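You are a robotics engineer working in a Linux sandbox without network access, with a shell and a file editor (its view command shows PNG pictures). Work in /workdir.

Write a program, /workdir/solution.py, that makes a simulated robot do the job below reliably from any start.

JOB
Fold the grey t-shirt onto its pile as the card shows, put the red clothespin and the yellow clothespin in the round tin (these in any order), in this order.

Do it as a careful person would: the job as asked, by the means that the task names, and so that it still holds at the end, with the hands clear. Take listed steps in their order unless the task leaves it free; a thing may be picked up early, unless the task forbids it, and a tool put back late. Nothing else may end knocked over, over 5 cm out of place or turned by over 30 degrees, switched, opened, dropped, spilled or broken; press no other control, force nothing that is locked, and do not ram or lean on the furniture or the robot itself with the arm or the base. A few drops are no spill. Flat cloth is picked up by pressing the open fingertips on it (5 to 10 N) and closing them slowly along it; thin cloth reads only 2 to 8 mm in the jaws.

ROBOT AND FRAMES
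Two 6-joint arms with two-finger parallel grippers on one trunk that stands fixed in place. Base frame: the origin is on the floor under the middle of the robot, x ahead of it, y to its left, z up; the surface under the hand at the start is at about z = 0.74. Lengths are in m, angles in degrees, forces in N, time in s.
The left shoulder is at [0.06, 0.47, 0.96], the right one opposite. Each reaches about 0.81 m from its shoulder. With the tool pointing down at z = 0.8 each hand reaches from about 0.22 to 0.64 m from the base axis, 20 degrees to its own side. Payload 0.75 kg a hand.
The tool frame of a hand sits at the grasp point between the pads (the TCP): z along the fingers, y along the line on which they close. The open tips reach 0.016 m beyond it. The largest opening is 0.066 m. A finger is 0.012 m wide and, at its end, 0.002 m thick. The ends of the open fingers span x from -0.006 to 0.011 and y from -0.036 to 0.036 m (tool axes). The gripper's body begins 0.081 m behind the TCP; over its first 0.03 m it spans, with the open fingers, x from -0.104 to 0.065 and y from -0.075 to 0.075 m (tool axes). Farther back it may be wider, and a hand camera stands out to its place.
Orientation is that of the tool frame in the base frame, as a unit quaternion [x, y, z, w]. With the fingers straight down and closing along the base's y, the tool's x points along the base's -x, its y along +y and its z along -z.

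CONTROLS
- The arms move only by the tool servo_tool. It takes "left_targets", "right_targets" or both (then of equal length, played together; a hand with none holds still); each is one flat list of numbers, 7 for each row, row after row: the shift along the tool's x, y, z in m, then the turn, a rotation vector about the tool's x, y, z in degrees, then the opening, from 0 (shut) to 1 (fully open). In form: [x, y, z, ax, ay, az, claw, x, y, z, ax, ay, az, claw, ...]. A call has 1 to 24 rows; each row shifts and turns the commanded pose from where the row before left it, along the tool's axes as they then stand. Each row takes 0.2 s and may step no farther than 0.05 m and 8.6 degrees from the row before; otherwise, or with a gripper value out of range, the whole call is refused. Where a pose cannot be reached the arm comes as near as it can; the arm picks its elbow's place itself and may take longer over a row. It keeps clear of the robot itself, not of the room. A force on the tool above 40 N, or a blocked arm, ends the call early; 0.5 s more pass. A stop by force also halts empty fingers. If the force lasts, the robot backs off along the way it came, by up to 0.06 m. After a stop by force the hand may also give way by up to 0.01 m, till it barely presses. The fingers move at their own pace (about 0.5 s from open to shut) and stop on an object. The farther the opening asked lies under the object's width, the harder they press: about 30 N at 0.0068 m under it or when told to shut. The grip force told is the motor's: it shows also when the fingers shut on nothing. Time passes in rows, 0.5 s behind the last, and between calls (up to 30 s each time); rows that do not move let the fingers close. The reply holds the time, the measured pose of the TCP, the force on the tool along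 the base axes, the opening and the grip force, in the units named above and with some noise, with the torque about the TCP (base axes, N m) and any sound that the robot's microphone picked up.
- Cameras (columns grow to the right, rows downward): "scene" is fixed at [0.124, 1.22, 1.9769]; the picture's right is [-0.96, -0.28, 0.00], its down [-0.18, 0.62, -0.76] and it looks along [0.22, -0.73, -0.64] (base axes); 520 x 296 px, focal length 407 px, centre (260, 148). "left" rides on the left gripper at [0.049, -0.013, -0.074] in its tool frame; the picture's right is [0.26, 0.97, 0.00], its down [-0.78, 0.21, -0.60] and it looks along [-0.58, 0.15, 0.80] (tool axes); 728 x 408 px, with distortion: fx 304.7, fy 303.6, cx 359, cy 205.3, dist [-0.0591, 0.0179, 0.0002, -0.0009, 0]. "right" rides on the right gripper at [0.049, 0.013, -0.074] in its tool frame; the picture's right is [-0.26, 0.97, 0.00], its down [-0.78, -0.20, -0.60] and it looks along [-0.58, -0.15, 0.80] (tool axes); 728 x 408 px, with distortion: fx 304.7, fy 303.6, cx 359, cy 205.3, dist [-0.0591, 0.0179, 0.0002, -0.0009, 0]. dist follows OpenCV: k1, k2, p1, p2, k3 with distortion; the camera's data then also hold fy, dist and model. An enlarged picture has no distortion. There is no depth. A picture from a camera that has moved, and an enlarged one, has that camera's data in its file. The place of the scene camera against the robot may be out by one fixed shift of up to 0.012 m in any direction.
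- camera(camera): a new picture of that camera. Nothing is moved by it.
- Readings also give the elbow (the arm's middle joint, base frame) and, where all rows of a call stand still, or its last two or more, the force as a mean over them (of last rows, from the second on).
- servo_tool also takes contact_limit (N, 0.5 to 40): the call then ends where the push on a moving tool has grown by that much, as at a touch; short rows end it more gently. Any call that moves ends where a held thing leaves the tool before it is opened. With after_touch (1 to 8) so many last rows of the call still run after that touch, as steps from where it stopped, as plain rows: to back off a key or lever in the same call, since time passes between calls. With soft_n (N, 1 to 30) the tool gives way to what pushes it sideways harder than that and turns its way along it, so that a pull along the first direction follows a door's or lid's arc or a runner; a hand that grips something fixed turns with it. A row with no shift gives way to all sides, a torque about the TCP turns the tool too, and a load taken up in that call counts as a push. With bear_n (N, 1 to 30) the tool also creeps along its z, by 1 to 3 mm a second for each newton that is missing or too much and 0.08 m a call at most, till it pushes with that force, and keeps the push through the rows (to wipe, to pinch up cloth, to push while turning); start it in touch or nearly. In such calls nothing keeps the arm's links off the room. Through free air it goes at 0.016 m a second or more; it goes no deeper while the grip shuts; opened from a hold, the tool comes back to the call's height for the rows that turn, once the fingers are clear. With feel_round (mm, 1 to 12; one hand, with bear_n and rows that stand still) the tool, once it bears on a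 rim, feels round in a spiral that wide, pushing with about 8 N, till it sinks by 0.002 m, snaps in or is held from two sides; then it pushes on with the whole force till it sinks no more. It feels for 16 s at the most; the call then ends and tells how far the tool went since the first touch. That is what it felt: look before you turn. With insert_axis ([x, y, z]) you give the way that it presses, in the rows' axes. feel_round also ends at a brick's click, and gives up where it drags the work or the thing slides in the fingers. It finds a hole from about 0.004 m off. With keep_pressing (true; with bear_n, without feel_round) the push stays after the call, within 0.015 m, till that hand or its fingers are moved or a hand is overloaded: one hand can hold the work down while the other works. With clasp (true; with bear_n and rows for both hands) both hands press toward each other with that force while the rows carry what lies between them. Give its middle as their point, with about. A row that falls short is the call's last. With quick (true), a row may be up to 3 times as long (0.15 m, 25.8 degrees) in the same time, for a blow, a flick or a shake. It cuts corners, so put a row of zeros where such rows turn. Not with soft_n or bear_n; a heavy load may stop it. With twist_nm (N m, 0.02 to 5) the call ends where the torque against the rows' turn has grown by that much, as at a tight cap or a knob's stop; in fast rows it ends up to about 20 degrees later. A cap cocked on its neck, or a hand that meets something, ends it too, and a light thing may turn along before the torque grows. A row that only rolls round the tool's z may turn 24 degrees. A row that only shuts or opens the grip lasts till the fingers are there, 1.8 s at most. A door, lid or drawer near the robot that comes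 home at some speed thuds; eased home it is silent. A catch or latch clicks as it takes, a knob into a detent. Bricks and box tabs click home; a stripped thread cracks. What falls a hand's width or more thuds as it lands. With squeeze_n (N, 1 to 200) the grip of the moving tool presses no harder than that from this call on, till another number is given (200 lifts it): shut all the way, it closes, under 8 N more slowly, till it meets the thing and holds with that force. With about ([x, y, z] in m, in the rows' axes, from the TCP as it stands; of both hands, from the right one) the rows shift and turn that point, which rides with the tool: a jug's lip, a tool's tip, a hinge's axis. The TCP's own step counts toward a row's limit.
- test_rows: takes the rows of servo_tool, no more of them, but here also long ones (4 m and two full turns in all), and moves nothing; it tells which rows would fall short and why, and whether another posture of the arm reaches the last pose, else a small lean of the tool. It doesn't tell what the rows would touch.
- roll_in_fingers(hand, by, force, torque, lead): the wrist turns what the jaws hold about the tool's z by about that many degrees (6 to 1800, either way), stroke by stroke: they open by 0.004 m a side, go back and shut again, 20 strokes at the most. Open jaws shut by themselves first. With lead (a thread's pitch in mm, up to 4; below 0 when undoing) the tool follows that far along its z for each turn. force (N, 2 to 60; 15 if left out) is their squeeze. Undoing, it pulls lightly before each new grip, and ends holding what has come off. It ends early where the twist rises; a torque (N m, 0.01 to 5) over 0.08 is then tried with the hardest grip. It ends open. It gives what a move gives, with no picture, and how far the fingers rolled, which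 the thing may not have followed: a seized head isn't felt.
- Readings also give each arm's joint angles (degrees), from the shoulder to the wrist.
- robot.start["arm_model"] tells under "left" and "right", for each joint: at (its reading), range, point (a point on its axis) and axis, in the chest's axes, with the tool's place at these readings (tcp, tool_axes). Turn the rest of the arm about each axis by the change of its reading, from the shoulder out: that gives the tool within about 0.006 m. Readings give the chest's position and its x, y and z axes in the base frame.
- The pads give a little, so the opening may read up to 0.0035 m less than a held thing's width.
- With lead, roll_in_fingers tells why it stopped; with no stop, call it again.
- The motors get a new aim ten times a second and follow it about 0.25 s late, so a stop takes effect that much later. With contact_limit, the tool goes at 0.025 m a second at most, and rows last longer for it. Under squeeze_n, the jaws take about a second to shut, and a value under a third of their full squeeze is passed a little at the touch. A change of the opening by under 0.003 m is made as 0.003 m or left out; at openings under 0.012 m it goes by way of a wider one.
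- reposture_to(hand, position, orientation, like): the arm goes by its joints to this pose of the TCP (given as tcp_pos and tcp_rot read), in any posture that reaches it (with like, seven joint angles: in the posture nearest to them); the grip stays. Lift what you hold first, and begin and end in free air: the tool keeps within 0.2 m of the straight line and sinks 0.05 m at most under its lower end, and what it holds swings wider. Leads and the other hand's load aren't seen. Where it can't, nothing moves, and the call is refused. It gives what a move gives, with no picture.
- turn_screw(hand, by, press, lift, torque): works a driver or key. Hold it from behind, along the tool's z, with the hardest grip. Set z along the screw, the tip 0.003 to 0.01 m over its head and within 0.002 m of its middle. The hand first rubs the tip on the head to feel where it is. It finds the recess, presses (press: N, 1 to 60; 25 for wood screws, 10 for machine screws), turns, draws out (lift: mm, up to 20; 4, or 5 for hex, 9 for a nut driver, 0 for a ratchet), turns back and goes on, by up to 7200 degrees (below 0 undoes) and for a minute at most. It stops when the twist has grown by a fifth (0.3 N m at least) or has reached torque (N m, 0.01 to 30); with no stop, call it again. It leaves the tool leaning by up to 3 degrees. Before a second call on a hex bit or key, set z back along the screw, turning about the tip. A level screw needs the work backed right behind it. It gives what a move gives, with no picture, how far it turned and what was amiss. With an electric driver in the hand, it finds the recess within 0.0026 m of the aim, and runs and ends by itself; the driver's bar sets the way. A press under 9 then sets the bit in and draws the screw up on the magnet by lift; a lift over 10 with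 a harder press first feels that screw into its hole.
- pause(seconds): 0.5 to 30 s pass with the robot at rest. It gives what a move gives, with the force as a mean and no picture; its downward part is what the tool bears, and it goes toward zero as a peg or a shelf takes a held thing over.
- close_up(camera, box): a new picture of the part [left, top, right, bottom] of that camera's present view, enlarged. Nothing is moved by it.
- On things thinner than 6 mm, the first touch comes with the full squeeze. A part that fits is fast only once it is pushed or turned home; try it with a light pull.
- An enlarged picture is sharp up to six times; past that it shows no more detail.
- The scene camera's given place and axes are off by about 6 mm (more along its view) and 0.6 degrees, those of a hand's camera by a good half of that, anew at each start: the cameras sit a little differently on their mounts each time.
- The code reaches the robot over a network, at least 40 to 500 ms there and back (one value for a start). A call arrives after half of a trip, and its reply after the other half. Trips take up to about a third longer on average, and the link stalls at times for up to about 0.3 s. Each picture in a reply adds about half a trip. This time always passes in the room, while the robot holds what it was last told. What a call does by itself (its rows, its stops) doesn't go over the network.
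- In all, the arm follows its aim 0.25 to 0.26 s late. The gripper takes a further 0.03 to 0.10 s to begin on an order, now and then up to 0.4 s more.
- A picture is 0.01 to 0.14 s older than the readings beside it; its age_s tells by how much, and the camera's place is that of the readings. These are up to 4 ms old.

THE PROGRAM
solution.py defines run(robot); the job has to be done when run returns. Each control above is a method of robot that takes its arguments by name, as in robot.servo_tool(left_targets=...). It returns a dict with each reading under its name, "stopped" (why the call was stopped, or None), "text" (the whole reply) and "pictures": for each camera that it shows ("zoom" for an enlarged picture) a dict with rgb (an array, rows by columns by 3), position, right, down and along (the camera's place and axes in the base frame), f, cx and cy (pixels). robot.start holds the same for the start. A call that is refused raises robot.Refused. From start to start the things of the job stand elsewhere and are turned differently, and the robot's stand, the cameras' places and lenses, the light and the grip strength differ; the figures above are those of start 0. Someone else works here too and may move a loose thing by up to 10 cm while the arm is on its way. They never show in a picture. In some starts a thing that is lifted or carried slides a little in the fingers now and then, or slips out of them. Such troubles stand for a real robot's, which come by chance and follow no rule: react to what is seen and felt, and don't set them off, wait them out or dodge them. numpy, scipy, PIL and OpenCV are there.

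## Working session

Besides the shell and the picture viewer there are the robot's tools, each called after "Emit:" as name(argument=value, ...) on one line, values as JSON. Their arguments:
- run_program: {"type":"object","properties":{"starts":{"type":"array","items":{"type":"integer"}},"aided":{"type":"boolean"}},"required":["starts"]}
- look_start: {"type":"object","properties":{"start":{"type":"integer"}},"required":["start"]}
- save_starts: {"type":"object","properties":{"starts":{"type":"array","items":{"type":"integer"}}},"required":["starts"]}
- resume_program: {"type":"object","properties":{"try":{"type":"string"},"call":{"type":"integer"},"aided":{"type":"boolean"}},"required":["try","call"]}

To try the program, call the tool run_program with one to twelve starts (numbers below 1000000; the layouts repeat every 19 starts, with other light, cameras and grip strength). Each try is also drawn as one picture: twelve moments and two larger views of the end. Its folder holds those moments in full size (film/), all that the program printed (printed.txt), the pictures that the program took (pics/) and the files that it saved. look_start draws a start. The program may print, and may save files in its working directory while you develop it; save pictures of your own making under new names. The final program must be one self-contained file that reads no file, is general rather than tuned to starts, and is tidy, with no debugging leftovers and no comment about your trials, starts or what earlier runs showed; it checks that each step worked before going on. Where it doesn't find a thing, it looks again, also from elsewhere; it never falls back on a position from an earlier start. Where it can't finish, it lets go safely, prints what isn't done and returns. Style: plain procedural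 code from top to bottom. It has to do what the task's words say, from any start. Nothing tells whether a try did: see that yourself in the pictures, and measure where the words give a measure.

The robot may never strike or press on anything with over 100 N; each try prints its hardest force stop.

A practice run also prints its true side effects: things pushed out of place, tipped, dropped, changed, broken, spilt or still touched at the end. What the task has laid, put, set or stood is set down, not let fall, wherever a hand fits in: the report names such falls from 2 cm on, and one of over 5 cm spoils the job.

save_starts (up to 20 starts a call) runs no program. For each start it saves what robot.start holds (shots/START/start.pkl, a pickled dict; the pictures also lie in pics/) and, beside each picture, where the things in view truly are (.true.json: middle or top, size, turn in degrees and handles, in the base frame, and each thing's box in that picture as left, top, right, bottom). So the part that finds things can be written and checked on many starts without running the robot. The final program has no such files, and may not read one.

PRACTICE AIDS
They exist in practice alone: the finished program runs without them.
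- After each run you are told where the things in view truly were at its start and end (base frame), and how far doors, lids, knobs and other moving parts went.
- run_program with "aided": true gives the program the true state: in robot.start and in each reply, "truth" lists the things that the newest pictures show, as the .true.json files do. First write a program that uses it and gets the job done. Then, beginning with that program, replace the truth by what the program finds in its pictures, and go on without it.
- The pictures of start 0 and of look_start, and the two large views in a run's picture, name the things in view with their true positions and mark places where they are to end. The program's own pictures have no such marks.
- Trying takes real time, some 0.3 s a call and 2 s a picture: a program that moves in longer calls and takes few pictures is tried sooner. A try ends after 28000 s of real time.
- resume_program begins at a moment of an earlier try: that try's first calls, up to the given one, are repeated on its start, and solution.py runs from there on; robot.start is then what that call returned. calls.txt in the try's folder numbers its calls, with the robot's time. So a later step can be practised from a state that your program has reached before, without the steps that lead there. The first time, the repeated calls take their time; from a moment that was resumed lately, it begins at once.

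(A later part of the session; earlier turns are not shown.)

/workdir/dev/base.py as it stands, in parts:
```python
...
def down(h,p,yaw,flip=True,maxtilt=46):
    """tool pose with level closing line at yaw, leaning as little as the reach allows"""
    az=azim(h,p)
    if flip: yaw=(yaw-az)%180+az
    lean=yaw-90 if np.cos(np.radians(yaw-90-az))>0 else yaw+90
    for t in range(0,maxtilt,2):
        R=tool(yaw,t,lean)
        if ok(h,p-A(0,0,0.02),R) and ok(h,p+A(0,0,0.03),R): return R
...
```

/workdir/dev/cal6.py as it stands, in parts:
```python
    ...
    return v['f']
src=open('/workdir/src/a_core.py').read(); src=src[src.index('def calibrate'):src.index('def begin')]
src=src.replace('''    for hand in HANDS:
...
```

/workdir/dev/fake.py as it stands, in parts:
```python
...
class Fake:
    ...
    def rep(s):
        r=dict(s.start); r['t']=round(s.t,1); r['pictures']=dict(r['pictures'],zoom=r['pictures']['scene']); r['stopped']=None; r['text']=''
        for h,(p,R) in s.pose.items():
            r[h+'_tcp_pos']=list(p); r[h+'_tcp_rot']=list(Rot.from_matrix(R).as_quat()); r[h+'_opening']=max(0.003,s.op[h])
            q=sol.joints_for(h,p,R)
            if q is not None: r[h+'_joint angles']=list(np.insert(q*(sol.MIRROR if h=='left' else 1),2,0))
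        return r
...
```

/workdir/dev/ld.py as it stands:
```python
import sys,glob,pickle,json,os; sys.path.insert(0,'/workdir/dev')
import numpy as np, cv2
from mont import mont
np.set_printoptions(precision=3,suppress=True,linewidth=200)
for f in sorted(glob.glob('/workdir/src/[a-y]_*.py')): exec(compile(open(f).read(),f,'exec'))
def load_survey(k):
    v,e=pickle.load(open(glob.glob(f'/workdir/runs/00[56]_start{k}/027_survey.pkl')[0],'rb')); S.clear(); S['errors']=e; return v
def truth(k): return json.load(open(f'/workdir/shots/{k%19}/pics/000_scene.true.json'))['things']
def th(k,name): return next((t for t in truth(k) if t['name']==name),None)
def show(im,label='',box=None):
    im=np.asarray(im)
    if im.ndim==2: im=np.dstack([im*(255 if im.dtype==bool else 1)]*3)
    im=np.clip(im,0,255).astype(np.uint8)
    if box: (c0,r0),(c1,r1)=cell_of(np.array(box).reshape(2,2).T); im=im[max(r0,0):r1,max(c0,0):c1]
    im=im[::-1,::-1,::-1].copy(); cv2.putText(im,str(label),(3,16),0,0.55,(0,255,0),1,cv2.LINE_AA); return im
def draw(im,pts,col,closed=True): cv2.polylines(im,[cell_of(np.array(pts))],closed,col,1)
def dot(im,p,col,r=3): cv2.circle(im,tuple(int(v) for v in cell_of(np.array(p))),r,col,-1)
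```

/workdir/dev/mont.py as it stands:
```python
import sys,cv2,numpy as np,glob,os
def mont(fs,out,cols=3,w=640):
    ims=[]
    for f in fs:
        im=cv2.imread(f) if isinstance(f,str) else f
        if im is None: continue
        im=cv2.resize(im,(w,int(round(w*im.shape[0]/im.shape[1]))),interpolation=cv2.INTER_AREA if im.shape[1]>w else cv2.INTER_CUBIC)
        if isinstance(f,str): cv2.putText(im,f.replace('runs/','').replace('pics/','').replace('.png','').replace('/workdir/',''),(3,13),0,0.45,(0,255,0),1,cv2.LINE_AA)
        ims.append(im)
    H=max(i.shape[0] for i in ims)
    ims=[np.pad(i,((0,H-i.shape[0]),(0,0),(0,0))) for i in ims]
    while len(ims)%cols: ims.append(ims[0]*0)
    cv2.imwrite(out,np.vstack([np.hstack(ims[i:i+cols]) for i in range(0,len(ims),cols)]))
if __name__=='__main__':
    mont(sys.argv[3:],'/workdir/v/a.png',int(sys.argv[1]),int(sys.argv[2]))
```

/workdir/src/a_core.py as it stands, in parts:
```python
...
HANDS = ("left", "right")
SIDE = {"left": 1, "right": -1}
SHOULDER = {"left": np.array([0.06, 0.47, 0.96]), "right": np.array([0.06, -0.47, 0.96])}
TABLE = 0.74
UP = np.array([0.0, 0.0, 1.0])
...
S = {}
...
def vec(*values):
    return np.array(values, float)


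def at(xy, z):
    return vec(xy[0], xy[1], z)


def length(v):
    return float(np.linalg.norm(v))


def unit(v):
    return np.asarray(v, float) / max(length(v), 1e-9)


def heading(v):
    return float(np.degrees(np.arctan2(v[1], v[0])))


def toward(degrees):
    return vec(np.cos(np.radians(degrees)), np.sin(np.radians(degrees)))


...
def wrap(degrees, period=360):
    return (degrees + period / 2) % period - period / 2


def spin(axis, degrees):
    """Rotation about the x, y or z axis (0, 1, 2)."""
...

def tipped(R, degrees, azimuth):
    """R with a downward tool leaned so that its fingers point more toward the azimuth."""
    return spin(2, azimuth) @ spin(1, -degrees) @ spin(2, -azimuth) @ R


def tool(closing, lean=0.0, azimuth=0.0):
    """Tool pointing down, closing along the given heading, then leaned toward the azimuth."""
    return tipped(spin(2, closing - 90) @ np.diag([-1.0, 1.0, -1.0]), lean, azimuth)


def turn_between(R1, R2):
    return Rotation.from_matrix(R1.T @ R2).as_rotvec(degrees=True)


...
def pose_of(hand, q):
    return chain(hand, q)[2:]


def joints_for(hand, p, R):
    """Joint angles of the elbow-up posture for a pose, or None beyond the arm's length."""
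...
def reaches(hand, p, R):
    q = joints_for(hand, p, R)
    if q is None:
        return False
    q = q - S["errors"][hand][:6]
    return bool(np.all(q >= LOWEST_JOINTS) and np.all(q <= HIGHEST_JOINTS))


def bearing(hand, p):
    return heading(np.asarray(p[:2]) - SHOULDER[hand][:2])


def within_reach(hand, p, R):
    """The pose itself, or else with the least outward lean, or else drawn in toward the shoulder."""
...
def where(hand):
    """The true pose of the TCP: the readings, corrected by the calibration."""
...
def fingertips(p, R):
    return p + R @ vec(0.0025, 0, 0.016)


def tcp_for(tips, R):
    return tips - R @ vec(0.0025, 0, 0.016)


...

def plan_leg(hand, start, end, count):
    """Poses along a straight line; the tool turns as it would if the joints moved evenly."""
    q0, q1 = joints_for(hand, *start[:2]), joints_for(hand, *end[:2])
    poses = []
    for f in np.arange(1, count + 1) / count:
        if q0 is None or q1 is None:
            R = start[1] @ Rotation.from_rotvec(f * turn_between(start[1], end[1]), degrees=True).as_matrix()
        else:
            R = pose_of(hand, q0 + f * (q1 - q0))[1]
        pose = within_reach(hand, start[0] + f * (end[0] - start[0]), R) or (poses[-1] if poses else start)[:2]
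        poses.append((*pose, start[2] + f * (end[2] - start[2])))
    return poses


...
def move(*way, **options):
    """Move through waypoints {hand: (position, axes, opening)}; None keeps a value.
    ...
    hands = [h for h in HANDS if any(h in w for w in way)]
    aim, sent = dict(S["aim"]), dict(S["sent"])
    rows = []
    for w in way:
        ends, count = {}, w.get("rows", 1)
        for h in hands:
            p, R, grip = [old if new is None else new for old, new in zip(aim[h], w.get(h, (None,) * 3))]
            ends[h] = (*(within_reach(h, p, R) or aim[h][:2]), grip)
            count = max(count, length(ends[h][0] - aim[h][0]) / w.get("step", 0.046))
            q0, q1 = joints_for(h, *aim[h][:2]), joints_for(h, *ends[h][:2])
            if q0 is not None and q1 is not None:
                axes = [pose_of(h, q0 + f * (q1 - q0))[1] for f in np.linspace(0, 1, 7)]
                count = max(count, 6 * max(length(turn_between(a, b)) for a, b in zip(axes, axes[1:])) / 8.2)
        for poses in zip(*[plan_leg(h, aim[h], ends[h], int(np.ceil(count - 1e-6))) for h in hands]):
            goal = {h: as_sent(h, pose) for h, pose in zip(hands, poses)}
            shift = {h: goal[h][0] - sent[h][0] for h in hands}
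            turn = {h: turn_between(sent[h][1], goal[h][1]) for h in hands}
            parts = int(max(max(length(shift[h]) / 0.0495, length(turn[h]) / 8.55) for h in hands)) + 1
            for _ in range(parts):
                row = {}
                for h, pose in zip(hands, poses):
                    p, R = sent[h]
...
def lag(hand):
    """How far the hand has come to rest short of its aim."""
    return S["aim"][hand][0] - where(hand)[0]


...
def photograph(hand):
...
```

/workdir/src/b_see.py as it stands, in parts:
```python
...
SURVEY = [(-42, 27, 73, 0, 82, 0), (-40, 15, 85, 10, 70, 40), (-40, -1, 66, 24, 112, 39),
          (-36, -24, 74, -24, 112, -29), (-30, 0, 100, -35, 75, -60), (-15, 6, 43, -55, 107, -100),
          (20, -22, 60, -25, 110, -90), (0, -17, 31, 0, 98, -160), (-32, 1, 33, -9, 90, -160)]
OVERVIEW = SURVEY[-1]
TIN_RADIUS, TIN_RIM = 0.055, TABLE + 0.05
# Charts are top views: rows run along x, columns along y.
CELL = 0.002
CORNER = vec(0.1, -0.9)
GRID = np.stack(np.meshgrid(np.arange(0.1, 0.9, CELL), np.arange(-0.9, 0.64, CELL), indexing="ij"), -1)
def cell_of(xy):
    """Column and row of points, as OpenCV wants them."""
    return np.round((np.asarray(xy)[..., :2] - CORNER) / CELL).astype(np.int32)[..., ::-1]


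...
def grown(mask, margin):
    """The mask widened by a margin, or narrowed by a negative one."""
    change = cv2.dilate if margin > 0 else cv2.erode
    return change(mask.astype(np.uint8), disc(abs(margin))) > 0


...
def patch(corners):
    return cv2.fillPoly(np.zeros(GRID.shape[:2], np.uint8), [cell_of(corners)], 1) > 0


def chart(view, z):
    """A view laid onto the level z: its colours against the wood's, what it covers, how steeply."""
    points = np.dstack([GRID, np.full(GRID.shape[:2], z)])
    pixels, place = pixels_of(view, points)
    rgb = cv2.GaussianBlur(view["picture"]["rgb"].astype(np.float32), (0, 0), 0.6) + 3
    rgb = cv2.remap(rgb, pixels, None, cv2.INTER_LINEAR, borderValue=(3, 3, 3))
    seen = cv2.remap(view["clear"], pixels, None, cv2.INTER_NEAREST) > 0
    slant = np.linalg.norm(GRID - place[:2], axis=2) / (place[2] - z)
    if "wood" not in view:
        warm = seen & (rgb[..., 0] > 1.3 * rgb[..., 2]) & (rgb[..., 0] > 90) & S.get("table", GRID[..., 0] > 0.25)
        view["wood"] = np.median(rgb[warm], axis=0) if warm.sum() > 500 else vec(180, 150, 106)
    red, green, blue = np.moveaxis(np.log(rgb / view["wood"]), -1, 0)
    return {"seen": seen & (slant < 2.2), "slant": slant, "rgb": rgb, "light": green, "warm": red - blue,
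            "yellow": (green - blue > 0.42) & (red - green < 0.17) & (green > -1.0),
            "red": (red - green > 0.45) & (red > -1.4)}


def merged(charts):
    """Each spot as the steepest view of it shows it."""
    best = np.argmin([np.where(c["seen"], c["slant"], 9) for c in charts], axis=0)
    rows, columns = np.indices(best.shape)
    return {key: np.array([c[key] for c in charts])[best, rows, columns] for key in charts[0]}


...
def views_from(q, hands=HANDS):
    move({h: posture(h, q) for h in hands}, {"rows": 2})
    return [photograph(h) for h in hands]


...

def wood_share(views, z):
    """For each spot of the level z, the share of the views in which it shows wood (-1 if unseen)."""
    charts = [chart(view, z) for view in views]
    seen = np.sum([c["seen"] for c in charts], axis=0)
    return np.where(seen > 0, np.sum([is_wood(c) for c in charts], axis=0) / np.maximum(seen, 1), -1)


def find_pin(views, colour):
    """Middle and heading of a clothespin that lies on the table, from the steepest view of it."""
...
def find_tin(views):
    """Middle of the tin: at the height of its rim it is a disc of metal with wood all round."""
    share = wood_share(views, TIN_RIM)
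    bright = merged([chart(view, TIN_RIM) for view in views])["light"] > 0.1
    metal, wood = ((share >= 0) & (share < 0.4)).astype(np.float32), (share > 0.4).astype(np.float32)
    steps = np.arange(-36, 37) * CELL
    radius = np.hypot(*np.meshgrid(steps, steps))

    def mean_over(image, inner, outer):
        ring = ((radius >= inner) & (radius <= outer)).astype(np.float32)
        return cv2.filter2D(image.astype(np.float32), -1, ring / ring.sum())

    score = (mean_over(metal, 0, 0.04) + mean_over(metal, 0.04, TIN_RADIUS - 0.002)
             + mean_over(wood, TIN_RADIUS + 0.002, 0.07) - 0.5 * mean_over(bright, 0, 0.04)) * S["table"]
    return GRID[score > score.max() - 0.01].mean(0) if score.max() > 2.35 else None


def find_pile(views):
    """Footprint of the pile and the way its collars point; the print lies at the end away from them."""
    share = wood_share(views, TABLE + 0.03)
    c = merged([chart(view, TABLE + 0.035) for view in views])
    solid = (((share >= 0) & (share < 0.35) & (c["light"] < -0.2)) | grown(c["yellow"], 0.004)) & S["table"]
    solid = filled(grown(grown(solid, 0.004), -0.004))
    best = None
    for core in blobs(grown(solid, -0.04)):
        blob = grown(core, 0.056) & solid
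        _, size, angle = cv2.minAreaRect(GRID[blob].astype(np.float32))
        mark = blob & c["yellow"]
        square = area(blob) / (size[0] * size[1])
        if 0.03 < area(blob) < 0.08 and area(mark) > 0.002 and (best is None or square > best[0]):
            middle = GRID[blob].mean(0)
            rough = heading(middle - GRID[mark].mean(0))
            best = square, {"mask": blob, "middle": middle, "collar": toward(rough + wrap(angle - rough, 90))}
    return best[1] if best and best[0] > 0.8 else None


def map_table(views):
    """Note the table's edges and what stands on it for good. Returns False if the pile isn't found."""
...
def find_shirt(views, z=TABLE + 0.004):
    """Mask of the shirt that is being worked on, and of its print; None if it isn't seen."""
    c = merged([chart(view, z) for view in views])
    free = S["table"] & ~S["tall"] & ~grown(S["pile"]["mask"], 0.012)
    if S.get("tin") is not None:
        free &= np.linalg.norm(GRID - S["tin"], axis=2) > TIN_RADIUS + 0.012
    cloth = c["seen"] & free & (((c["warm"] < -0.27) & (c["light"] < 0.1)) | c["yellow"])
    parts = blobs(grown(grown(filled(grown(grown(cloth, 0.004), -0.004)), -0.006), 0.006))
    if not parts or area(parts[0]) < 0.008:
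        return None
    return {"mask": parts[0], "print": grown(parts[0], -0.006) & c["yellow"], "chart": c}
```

```bash
cd /workdir; python3 - <<'E'
import re
s=open('src/a_core.py').read()
s=s.replace('''    """Poses along a straight line; the tool turns as it would if the joints moved evenly."""
    q0, q1 = joints_for(hand, *start[:2]), joints_for(hand, *end[:2])
    poses = []
    for f in np.arange(1, count + 1) / count:
        if q0 is None or q1 is None:
            R = start[1] @ Rotation.from_rotvec(f * turn_between(start[1], end[1]), degrees=True).as_matrix()
        else:
            R = pose_of(hand, q0 + f * (q1 - q0))[1]
        pose = within_reach(hand, start[0] + f * (end[0] - start[0]), R) or (poses[-1] if poses else start)[:2]
''','''    """Poses along a straight line."""
    poses = []
    for f, R in zip(np.arange(1, count + 1) / count, turning(hand, start, end, count)[1:]):
        pose = within_reach(hand, start[0] + f * (end[0] - start[0]), R) or (poses[-1] if poses else start)[:2]
''')
s=s.replace('''def plan_leg(''','''def turning(hand, start, end, count):
    """The tool's axes between two poses: a small turn is made directly, a large one as the joints go."""
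    q0, q1 = joints_for(hand, *start[:2]), joints_for(hand, *end[:2])
    turn, shares = turn_between(start[1], end[1]), np.linspace(0, 1, count + 1)
    if q0 is None or q1 is None or (length(turn) < 45 and np.abs(q1 - q0).max() < 150):
        return start[1] @ Rotation.from_rotvec(np.outer(shares, turn), degrees=True).as_matrix()
    return [pose_of(hand, q0 + f * (q1 - q0))[1] for f in shares]


def plan_leg(''')
s=s.replace('''            count = max(count, length(ends[h][0] - aim[h][0]) / w.get("step", 0.046))
            q0, q1 = joints_for(h, *aim[h][:2]), joints_for(h, *ends[h][:2])
            if q0 is not None and q1 is not None:
                axes = [pose_of(h, q0 + f * (q1 - q0))[1] for f in np.linspace(0, 1, 7)]
                count = max(count, 6 * max(length(turn_between(a, b)) for a, b in zip(axes, axes[1:])) / 8.2)
''','''            axes = turning(h, aim[h], ends[h], 6)
            count = max(count, length(ends[h][0] - aim[h][0]) / w.get("step", 0.046),
                        6 * max(length(turn_between(a, b)) for a, b in zip(axes, axes[1:])) / 8.2)
''')
s=s.replace('''def tipped(R''','''def tipped(R''')
open('src/a_core.py','w').write(s)

s=open('src/b_see.py').read()
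s=s.replace('''(20, -22, 60, -25, 110, -90), (0, -17, 31, 0, 98, -160), (-32, 1, 33, -9, 90, -160)]''','''(20, -22, 60, -25, 110, -90), (0, -17, 31, 0, 98, -160), (-32, 1, 33, -9, 90, -160),
          (-28, -4, 42, -48, 112, -101)]''')
s=s.replace('''def chart(view, z):''','''def spot_of(xy, radius):
    return np.linalg.norm(GRID - xy, axis=2) < radius


def clearance(mask):
    """For each spot, how far it is from the mask."""
    return CELL * cv2.distanceTransform((~mask).astype(np.uint8), cv2.DIST_L2, 5)


def value_at(image, xy):
    column, row = np.moveaxis(cell_of(xy), -1, 0)
    return image[row.clip(0, image.shape[0] - 1), column.clip(0, image.shape[1] - 1)]


def chart(view, z):''')
s=s.replace('''def wood_share(''','''def watching(hand, xy, distance):
    """Waypoint from which the hand's camera sees a place on the table as steeply as it can."""
    azimuth = bearing(hand, xy)
    for lean in range(-10, 70, 4):
        R = tool(azimuth + 90, lean, azimuth)
        p = at(xy, TABLE) - R @ (distance * vec(-0.34, 0, 0.94) + vec(0.049, 0, -0.074))
        if reaches(hand, p, R):
            break
    return p, R, 0.6


def look_at(hand, xy, distance):
    p, R, grip = watching(hand, xy, distance)
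    move({hand: (p, R, grip)}, {"rows": 2})
    return [photograph(hand)]


def wood_share(''')
s=s.replace('''    """Middle of the tin: at the height of its rim it is a disc of metal with wood all round."""
    share = wood_share(views, TIN_RIM)
''','''    """Middle of the tin: from its foot to its rim it is a disc of metal with wood all round."""
    share = np.maximum(wood_share(views, TIN_RIM), wood_share(views, TABLE))
''')
s=s.replace('''    if S.get("tin") is not None:
        free &= np.linalg.norm(GRID - S["tin"], axis=2) > TIN_RADIUS + 0.012
    cloth =''','''    for name, (middle, _) in S["things"].items():
        free &= ~spot_of(middle, SIZE[name] + 0.012)
    cloth =''')
s=s.replace('''TIN_RADIUS, TIN_RIM = 0.055, TABLE + 0.05
''','''TIN_RADIUS, TIN_RIM = 0.055, TABLE + 0.05
PINS = ("red", "yellow")
SIZE = {"tin": TIN_RADIUS, "red": 0.037, "yellow": 0.037}
''')
s=s.replace('''def find_pile(''','''def find_thing(views, name):
    """Middle and heading of the tin or a clothespin, or None."""
    if name in PINS:
        return find_pin(views, name)
    middle = find_tin(views)
    return None if middle is None else (middle, 0.0)


def find_pile(''')
open('src/b_see.py','w').write(s)
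E
cat > src/c_things.py <<'E'
# ---------------------------------------------------------------- the tin and the clothespins

def opening(hand):
    return S["reply"][hand + "_opening"]


def height(hand):
    return fingertips(*where(hand))[2] - TABLE


def other(hand):
    return HANDS[hand == "left"]


def span(hand, xy):
    """Level distance from a shoulder."""
    return np.linalg.norm(np.asarray(xy)[..., :2] - SHOULDER[hand][:2], axis=-1)


def tips_at(xy, above, R, grip=None):
    """Waypoint with the fingertips so far above a place on the table."""
    return tcp_for(at(xy, TABLE + above), R), R, grip


def rise(hands, above):
    """Take the hands straight up till the fingertips are at least so high."""
    low = {h: (S["aim"][h][0] + (above - height(h)) * UP, None, None) for h in hands if height(h) < above - 0.02}
    if low:
        move(low)


def stand_back(hand):
    """Bring a hand out of the other one's way."""
    if S["aim"][hand][0][2] < 1.25 and span(hand, S["aim"][hand][0]) > 0.33:
        rise([hand], 0.15)
        move({hand: (vec(0.3, 0.42 * SIDE[hand], 1.05), tool(90), 0.6)})


def obstacles(*ignored):
    blocked = ~S["table"] | S["tall"] | S["pile"]["mask"] | S["heap"]
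    for name, (middle, _) in S["things"].items():
        if name not in ignored:
            blocked |= spot_of(middle, SIZE[name])
    return blocked


def look_for(name, hand):
    """Find a thing afresh: from close by, else from above, else from all round."""
    stand_back(other(hand))
    found = find_thing(look_at(hand, S["things"][name][0], 0.36), name)
    for postures in ([OVERVIEW], SURVEY[2:8]):
        if found is None:
            found = find_thing([view for q in postures for view in views_from(q)], name)
    if found is not None:
        S["things"][name] = found
    return found is not None


def plan_carry(name, goal, steepest=44):
    """Hand, place of the grip against the thing's middle, and the tool's axes at both ends; or None.

    The tin is taken by its wall and keeps its heading; a clothespin is taken across its middle.
    """
    start, turn = S["things"][name]
    if name in PINS:
        grips = [(turn + side + off, 0) for side in (90, -90) for off in (0, -12, 12)]
        swings, above = sorted(range(-180, 180, 15), key=abs), 0.0
    else:
        grips = [(closing, side) for closing in range(0, 360, 12) for side in (1, -1)]
        swings, above = [0], 0.025
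    for lean in sorted(range(-28, steepest + 1, 4), key=abs):
        plans = []
        for hand, (closing, side) in itertools.product(HANDS, grips):
            R, offset = tool(closing, lean, closing - 90), side * (TIN_RADIUS - 0.002) * toward(closing)
            first = tips_at(start + offset, above, R)[:2]
            if max(span(hand, start), span(hand, goal)) > 0.75 or not reaches(hand, *first):
                continue
            for swing in swings:
                last = tips_at(goal + offset, above, spin(2, swing) @ R)[:2]
                if reaches(hand, *last):
                    rolls = joints_for(hand, *first)[5], joints_for(hand, *last)[5]
                    skew = abs(wrap(closing - turn - 90, 180)) if name in PINS else 0
                    cost = max(np.abs(rolls)) + abs(rolls[0] - rolls[1]) + 8 * skew + 200 * span(hand, goal)
                    plans.append((cost, hand, offset, R, last[1]))
                    break
        if plans:
            return min(plans, key=lambda plan: plan[0])[1:]
    return None


def lower_to(hand, xy, above, R, grip, rows=()):
    """Bring the fingertips down to a height over a place, making up for the arm's lag."""
    move({hand: tips_at(xy, above + 0.035, R)}, {hand: tips_at(xy, above + 0.02, R), "step": 0.015})
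    p = tips_at(xy, above, R)[0] + np.clip(lag(hand), -0.012, 0.012)
    return move({hand: (p, R, None), "step": 0.01}, {"rows": 1}, {hand: (None, None, grip)}, *rows)


def carry(name, goal, plan, drop=0.0, over=0.02):
    """Take a thing to a place, so far over the table, and set it down. Returns False if it got lost."""
    hand, offset, first, last = plan
    start = S["things"][name][0]
    above = 0.003 if name in PINS else TIN_RIM - TABLE - 0.022
    move({hand: tips_at(start + offset, 0.13, first, 0.6)})
    held = lower_to(hand, start + offset, above, first, 0.0) and (name not in PINS or opening(hand) > 0.006)
    if held:
        held = move({hand: tips_at(start + offset, above + over, first), "step": 0.02},
                    {hand: tips_at(goal + offset, above + over, last), "step": 0.03})
        held = held and (name not in PINS or opening(hand) > 0.006)
    if held:
        if over > 0.04:
            move({hand: tips_at(goal + offset + lag(hand)[:2], above + drop + 0.03, last), "step": 0.02})
        p = tips_at(goal + offset, above + drop, last)[0] + np.clip(lag(hand), -0.01, 0.01) * vec(1, 1, 0) - 0.004 * UP
        move({hand: (p, last, None), "step": 0.01}, {"rows": 2})
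        S["things"][name] = goal, S["things"][name][1] + heading(last[:2, 1]) - heading(first[:2, 1])
    p, R, _ = S["aim"][hand]
    move({hand: (None, None, 0.42)}, {hand: (p - 0.07 * R[:, 2], R, None), "step": 0.025},
         {hand: (p - 0.07 * R[:, 2] + 0.08 * UP, R, 0.6)})
    return held


def way_to(name, goal, blocked):
    """The next place to take a thing to: the goal itself, or a corner or change of hands on the way."""
    start = S["things"][name][0]
    room = clearance(blocked)
    need = min(SIZE[name] + 0.015, value_at(room, start), value_at(room, goal)) - 0.003
    stops = np.vstack([goal, GRID[::10, ::10][room[::10, ::10] > SIZE[name] + 0.01]])
    shares = np.linspace(0, 1, 25)[:, None, None]
    cost = 0.1 * (np.arange(len(stops)) > 0)
    for end in (start, goal):
        tight = np.maximum(need - value_at(room, end + shares * (stops - end)).min(0), 0)
        stretch = np.min([np.maximum(span(h, stops), span(h, end)) for h in HANDS], axis=0)
        cost = cost + np.linalg.norm(stops - end, axis=1) + (50 if name == "tin" else 2) * tight
        cost = cost + 3 * np.maximum(stretch - 0.62, 0) + 50 * np.maximum(stretch - 0.715, 0)
    return stops[np.argmin(cost)]


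def nearer_hand(*places):
    return min(HANDS, key=lambda h: max(span(h, xy) for xy in places))


def bring(name, goal, near_enough=0.025):
    """Move a thing over the table to a place, leg by leg, looking at it before and after each."""
    hand = nearer_hand(S["things"][name][0], goal)
    for _ in range(6):
        if not look_for(name, hand):
            return False
        start = S["things"][name][0]
        if length(goal - start) < near_enough:
            return True
        blocked = obstacles(name)
        stop = way_to(name, goal, blocked)
        plan = plan_carry(name, stop)
        while plan is None and length(stop - start) > 0.03:
            stop = stop + 0.015 * unit(start - stop)
            plan = plan_carry(name, stop)
        if plan is None:
            return False
        hand = plan[0]
        stand_back(other(hand))
        line = start + np.linspace(0, 1, 25)[:, None] * (stop - start)
        free = name == "tin" or value_at(clearance(blocked & S["table"]), line).min() > 0.04
        carry(name, stop, plan, over=0.02 if free else 0.11)
    return False


def parking_place(name, taken, *ignored):
    """A place for a thing that is well clear of the area that the shirt needs."""
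    start, size = S["things"][name][0], SIZE[name]
    places = GRID[::5, ::5].reshape(-1, 2)
    aside = value_at(clearance(taken), places) - size
    room = value_at(clearance(obstacles(name, *ignored) & S["table"]), places) - size
    edge = value_at(clearance(~S["table"]), places) - size
    stretch = np.min([span(h, places) for h in HANDS], axis=0)
    direct = np.min([np.maximum(span(h, places), span(h, start)) for h in HANDS], axis=0) < 0.715
    score = (np.minimum(aside, 0.06) + 0.3 * np.minimum(aside, 0.12) + 2 * np.minimum(room, 0.03)
             + 4 * np.minimum(edge, 0.01) + 0.03 * direct - 0.04 * np.linalg.norm(places - start, axis=1)
             - 0.3 * np.maximum(stretch - 0.62, 0) - 9 * np.maximum(stretch - 0.71, 0) - (stretch < 0.22))
    return places[np.argmax(score)]


def clear_work_area():
    """Put the clothespins and the tin aside, so that the shirt can be spread."""
    corners = [(-0.3, -0.31), (0.2, -0.31), (0.22, 0.0), (0.28, 0.04), (0.28, 0.15), (0.18, 0.26), (-0.3, 0.28)]
    taken = patch(S["spot"] + np.array(corners))
    home = S["things"]["tin"][0]
    place = parking_place("tin", taken, *PINS)
    corner = way_to("tin", place, obstacles("tin", *PINS))
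    lane = cv2.polylines(np.zeros(taken.shape, np.uint8), [cell_of([home, corner, place])], False, 1) > 0
    for pin in sorted(PINS, key=lambda pin: -S["things"][pin][0][1]):
        bring(pin, parking_place(pin, taken | grown(lane, TIN_RADIUS - 0.02) | spot_of(place, TIN_RADIUS), "tin"))
    if look_for("tin", nearer_hand(home)):
        S["tin home"] = S["things"]["tin"][0]
        bring("tin", place, 0.02)
E
cat > dev/t_park.py <<'E'
exec(open('/workdir/dev/ld.py').read())
import time
ims=[]
for k in range(19):
    V=load_survey(k); ok=map_table(V); t=time.time()
    S['things']={n:find_thing(V[4:],n) for n in SIZE}; t1=time.time()-t
    e=lambda n,m:None if S['things'][n] is None else ((S['things'][n][0]-vec(*th(k,m)['centre'][:2]))*1000).round()
    sh=find_shirt(V[-2:]); S['heap']=sh['mask']
    print(k,e('tin','round tin'),e('red','red clothespin'),e('yellow','yellow clothespin'),round(t1,1),end=' | ')
    im=np.ascontiguousarray(sh['chart']['rgb']*sh['chart']['seen'][...,None]); im[S['tall']]*=vec(1,.5,.5); im[~S['table']]*=0.5
    def fake_carry(name,goal,plan,drop=0,over=0):
        draw(im,[S['things'][name][0],goal],(0,0,255) if plan[0]=='left' else (0,255,0),False)
        R=plan[2]; print(name[0],plan[0][0],round(np.degrees(np.arccos(-R[2,2]))),over,end='; ')
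        S['things'][name]=goal,S['things'][name][1]+heading(plan[3][:2,1])-heading(R[:2,1]); return True
    carry=fake_carry; look_for=lambda *a:True; stand_back=lambda h:None
    t=time.time(); clear_work_area(); print(round(time.time()-t,1))
    for n,(p,_) in S['things'].items(): cv2.circle(im,tuple(int(v) for v in cell_of(p)),int(SIZE[n]/CELL),{'tin':(255,255,255),'red':(255,0,0),'yellow':(255,255,0)}[n],2)
    draw(im,S['spot']+np.array([(-0.3, -0.31), (0.2, -0.31), (0.22, 0.0), (0.28, 0.04), (0.28, 0.15), (0.18, 0.26), (-0.3, 0.28)]),(0,255,255))
    ims.append(show(im,k))
mont(ims,'/workdir/v/a.png',4,480)
E
python3 dev/t_park.py
```

```text
0 [ -84. -735.] [1. 3.] [ 0. -1.] 2.3 | y l 0 0.02; r l 0 0.02; t r 0 0.02; 0.1
1 [ -94. -777.] [ 1. -3.] [-0. -1.] 3.1 | y l 0 0.02; y r 8 0.02; r r 12 0.11; t r 0 0.02; 0.2
2 [3. 0.] [ 1. -1.] [ 2. -3.] 4.2 | r l 0 0.02; r r 0 0.02; y r 0 0.11; t l 0 0.02; 0.2
3 [  35. -272.] [0. 2.] [1. 1.] 5.0 | y l 16 0.02; r r 0 0.11; t r 0 0.02; t r 0 0.02; 0.7
4 [373. 138.] [-3.  2.] [-8. -2.] 3.4 | r l 4 0.02; r r 0 0.02; y r 0 0.11; 5.5
5 [ -40. -636.] [ 4. -2.] [ 5. -1.] 3.0 | r l 0 0.11; r r 12 0.11; y r 0 0.11; t r 0 0.02; 0.2
6 [  12. -522.] [3. 3.] [ 2. -1.] 3.1 | r l 0 0.02; y l 0 0.02; t r 0 0.02; 0.1
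7 [170.  61.] [-6.  4.] [-5.  3.] 3.3 | r l 16 0.02; y l 8 0.02; y r 0 0.02; 2.0
8 [ -97. -683.] [ 6. -7.] [ 6. -6.] 3.6 | r l 8 0.02; y r 0 0.11; t r 0 0.02; 0.2
9 [ -85. -207.] [6. 2.] [1. 3.] 4.5 | y l 8 0.02; r r 0 0.11; t r 0 0.02; t r 0 0.02; 0.3
10 [ -65. -691.] [ 5. -6.] [ 9. -1.] 3.8 | y r 0 0.02; r r 8 0.11; t r 0 0.02; 0.2
11 [ -71. -376.] [5. 4.] [6. 1.] 3.1 | r r 16 0.11; y r 0 0.02; t r 0 0.02; 0.1
12 [ -82. -669.] [-3. -2.] [-2. -1.] 2.5 | y l 0 0.02; r l 0 0.02; t r 0 0.02; 0.1
13 [-110. -592.] [1. 1.] [2. 2.] 3.1 | y l 8 0.02; r l 44 0.02; r r 0 0.02; t r 0 0.02; t r 0 0.02; 0.9
14 [-161. -688.] [-9. -1.] [-7. -2.] 2.7 | y l 8 0.02; r r 8 0.11; t r 0 0.02; 0.1
15 [ -33. -788.] [-3.  3.] [-6. -1.] 2.3 | y l 0 0.02; r l 4 0.02; t r 0 0.02; 0.1
16 [-125. -227.] [4. 1.] [ 2. -1.] 2.5 | r l 8 0.02; y l 0 0.02; t r 0 0.02; t r 0 0.02; t r 0 0.02; 0.2
17 [  28. -596.] [ 1. -1.] [-1. -0.] 2.6 | r l 16 0.02; y r 0 0.02; t r 0 0.02; 0.2
18 [-101. -365.] [11.  0.] [12. -1.] 2.5 | r l 0 0.02; y l 0 0.02; t r 0 0.02; t r 0 0.02; 0.3
```

View /workdir/v/a.png

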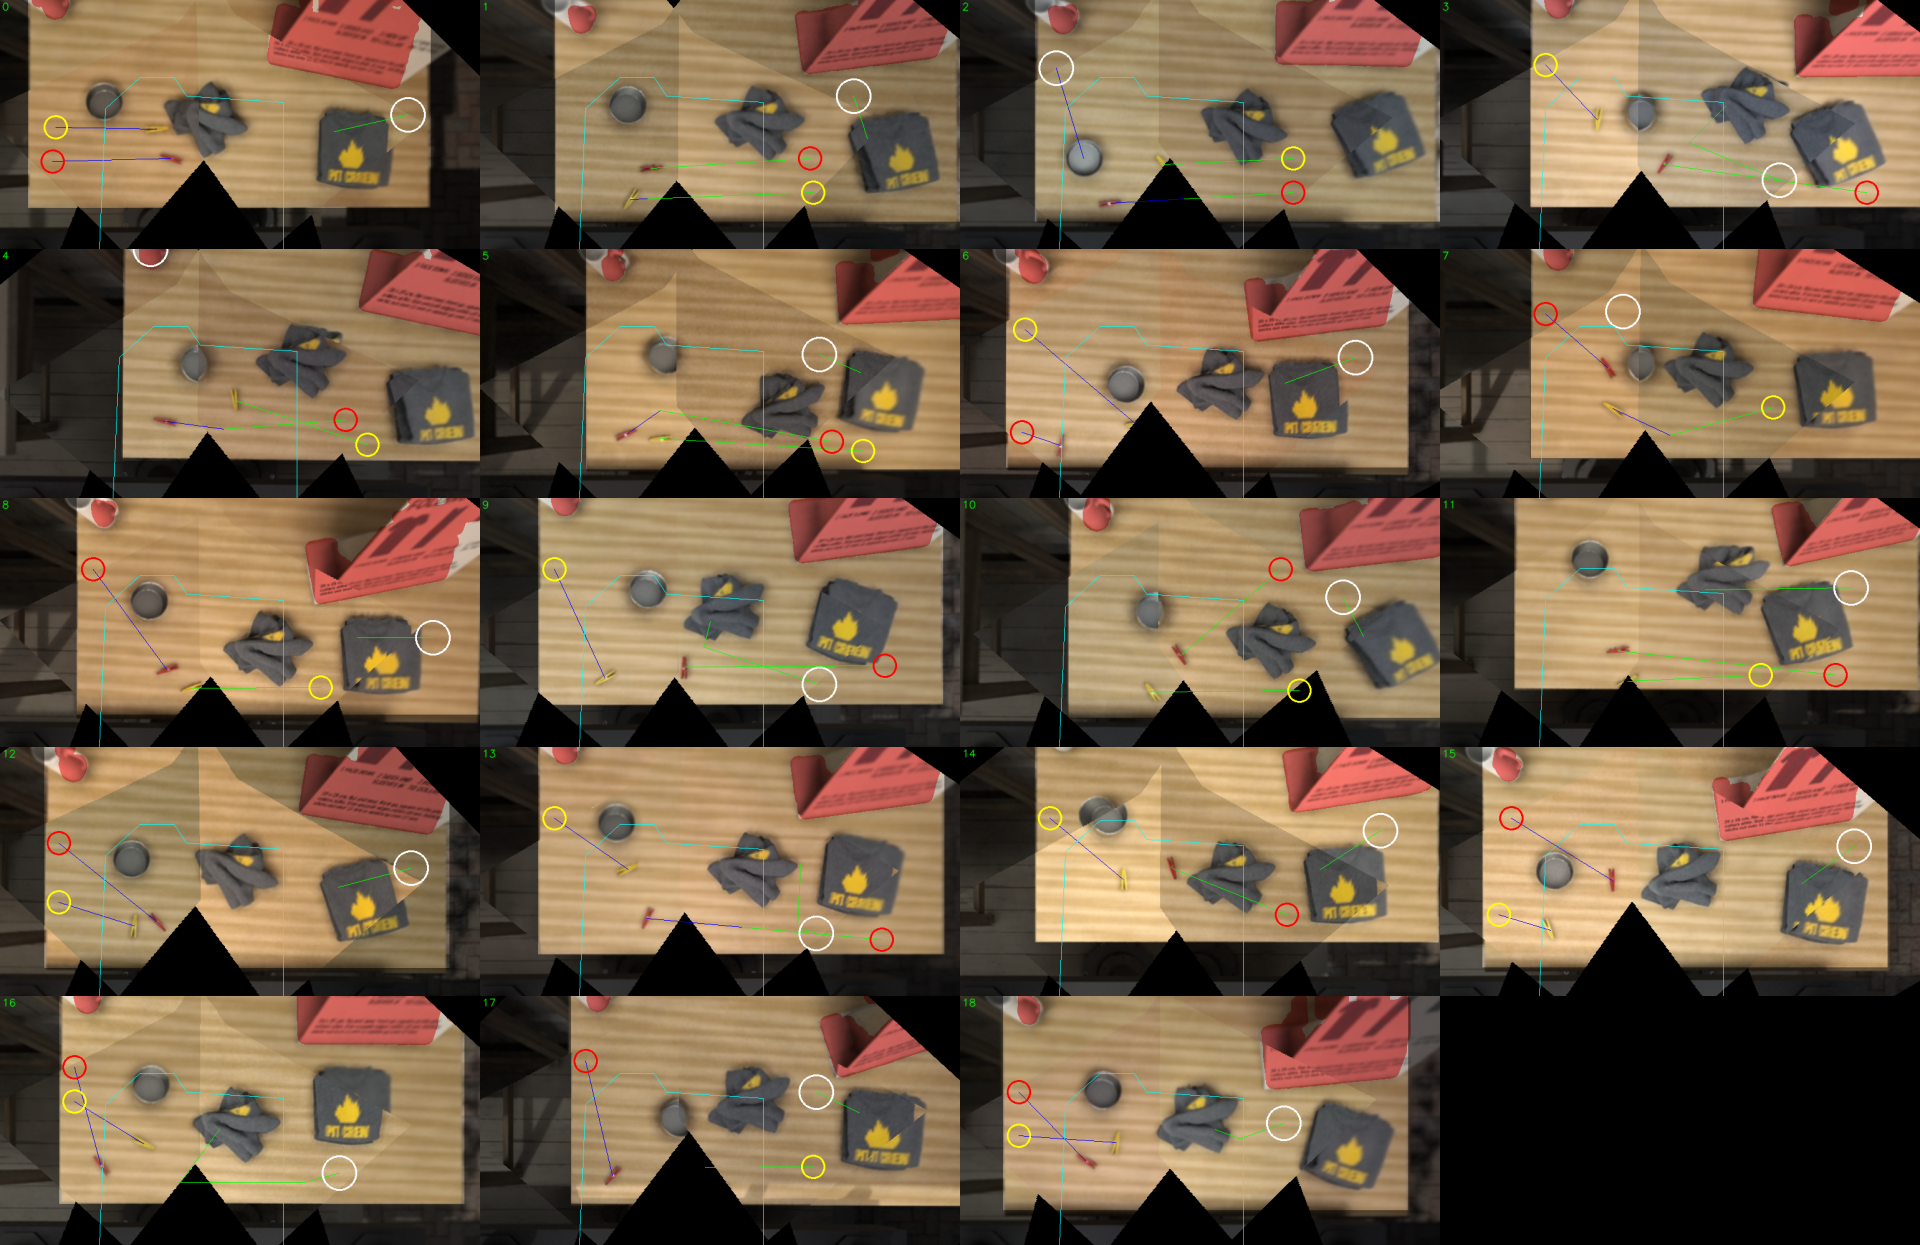

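```bash
cd /workdir; cat > dev/t_tin.py <<'E'
exec(open('/workdir/dev/ld.py').read())
ims=[]
for k in (0,4,9):
    V=load_survey(k); ok=map_table(V); c=vec(*th(k,'round tin')['centre'][:2]); box=(c[0]-.12,c[0]+.12,c[1]-.12,c[1]+.12)
    for vs in (V[4:],V[-2:]):
        for z in (TIN_RIM,TABLE): ims.append(show(wood_share(vs,z)*255,k,box))
    for v in (V[4],V[6],V[12],V[-2]): ims.append(show(chart(v,TIN_RIM)['rgb'],'',box))
mont(ims,'/workdir/v/a.png',8,200)
E
python3 dev/t_tin.py
```

```text
(no output)
```

View /workdir/v/a.png

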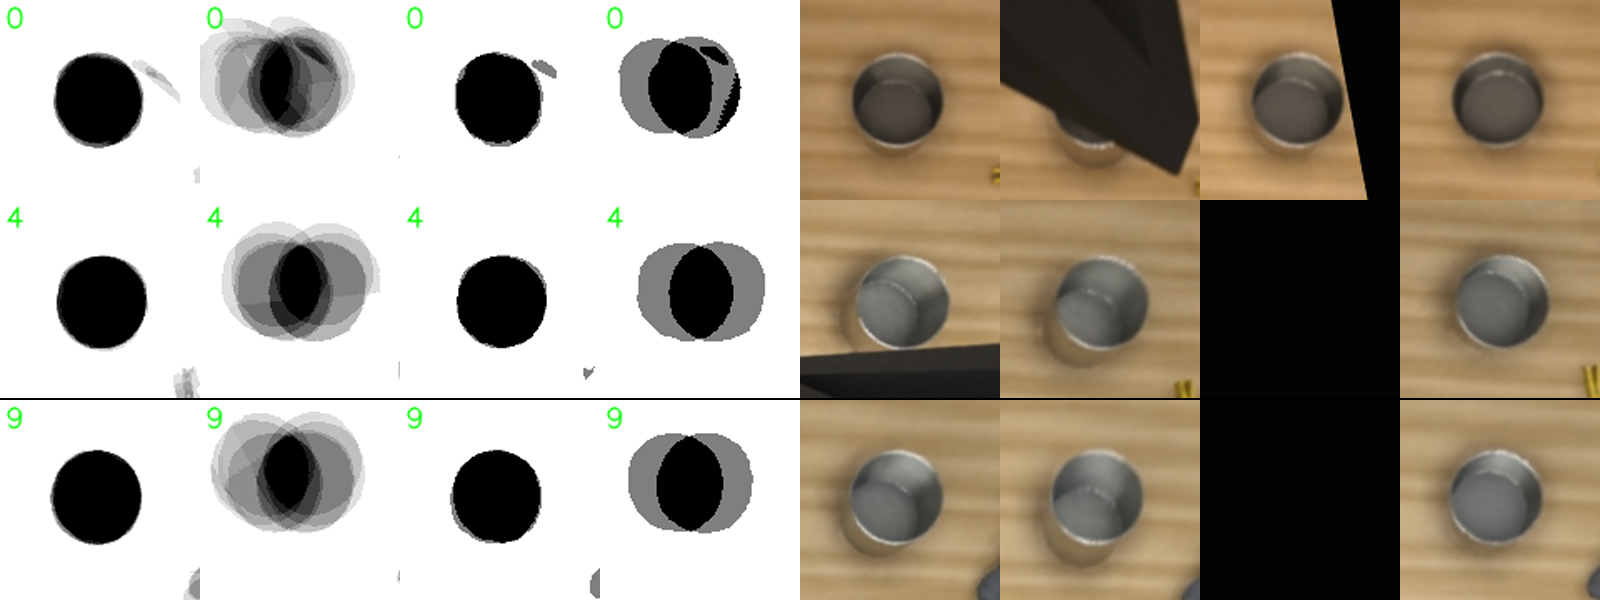

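```bash
cd /workdir; python3 - <<'E'
s=open('src/b_see.py').read()
s=s.replace('''    """Middle of the tin: from its foot to its rim it is a disc of metal with wood all round."""
    share = np.maximum(wood_share(views, TIN_RIM), wood_share(views, TABLE))
    bright = merged([chart(view, TIN_RIM) for view in views])["light"] > 0.1
''','''    """Middle of the tin: at the height of its rim it is a disc of metal with wood all round."""
    share = wood_share(views, TIN_RIM)
''')
s=s.replace('''             + mean_over(wood, TIN_RADIUS + 0.002, 0.07) - 0.5 * mean_over(bright, 0, 0.04)) * S["table"]
    return GRID[score > score.max() - 0.01].mean(0) if score.max() > 2.35 else None''','''             + mean_over(wood, TIN_RADIUS + 0.002, 0.07)) * (S["table"] & ~S["tall"] & ~S["pile"]["mask"])
    return GRID[score > score.max() - 0.01].mean(0) if score.max() > 2.6 else None''')
open('src/b_see.py','w').write(s)
E
python3 dev/t_park.py
```

```text
0 [-1.  0.] [1. 3.] [ 0. -1.] 1.5 | y l 0 0.02; r l 0 0.02; t l 0 0.02; 0.2
1 [0. 0.] [ 1. -3.] [-0. -1.] 1.4 | y l 0 0.02; y r 8 0.02; r r 12 0.11; t l 0 0.02; 0.2
2 [2. 0.] [ 1. -1.] [ 2. -3.] 1.5 | r l 0 0.02; r r 0 0.02; y r 0 0.11; t l 0 0.02; 0.2
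3 [3. 0.] [0. 2.] [1. 1.] 1.6 | y l 16 0.02; r r 0 0.11; t r 8 0.02; t r 0 0.02; 0.2
4 [-4. -3.] [-3.  2.] [-8. -2.] 2.0 | r r 16 0.11; y r 0 0.11; t r 12 0.02; t r 0 0.02; 0.2
5 [4. 0.] [ 4. -2.] [ 5. -1.] 1.5 | r l 0 0.11; r r 12 0.11; y r 0 0.11; t l 0 0.02; t r 0 0.02; 0.2
6 [ 2. -4.] [3. 3.] [ 2. -1.] 1.4 | r l 0 0.02; y l 0 0.02; t l 0 0.02; 0.1
7 [-5.  1.] [-6.  4.] [-5.  3.] 3.7 | r l 16 0.02; y l 8 0.02; y r 0 0.02; t r 32 0.02; t r 32 0.02; 0.8
8 [ 7. -5.] [ 6. -7.] [ 6. -6.] 1.5 | r r 16 0.11; y r 0 0.11; t l 0 0.02; 0.1
9 [2. 2.] [6. 2.] [1. 3.] 1.8 | y l 0 0.02; r r 0 0.02; t l 0 0.02; 0.1
10 [ 7. -5.] [ 5. -6.] [ 9. -1.] 1.5 | y r 0 0.02; r r 0 0.11; t r 20 0.02; t r 0 0.02; 0.2
11 [5. 1.] [5. 4.] [6. 1.] 1.4 | r r 16 0.11; y r 0 0.02; t l 20 0.02; 0.2
12 [-2. -4.] [-3. -2.] [-2. -1.] 1.3 | y l 0 0.02; r l 0 0.02; t l 0 0.02; 0.1
13 [2. 3.] [1. 1.] [2. 2.] 1.5 | y l 0 0.02; r l 40 0.02; r r 0 0.02; t l 0 0.02; 0.4
14 [-7. -2.] [-9. -1.] [-7. -2.] 1.5 | y l 0 0.02; y r 8 0.11; r r 8 0.11; t l 16 0.02; 0.2
15 [-3.  4.] [-3.  3.] [-6. -1.] 1.5 | y l 0 0.02; r l 0 0.02; r r 12 0.11; t l 0 0.02; 0.2
16 [ 2. -1.] [4. 1.] [ 2. -1.] 1.5 | r l 0 0.02; y l 0 0.02; t l 0 0.02; 0.1
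17 [ 0. -2.] [ 1. -1.] [-1. -0.] 1.8 | r l 16 0.02; y r 0 0.02; t r 4 0.02; t r 0 0.02; t r 0 0.02; 0.2
18 [12.  3.] [11.  0.] [12. -1.] 1.4 | r l 0 0.02; y l 0 0.02; t l 0 0.02; 0.1
```

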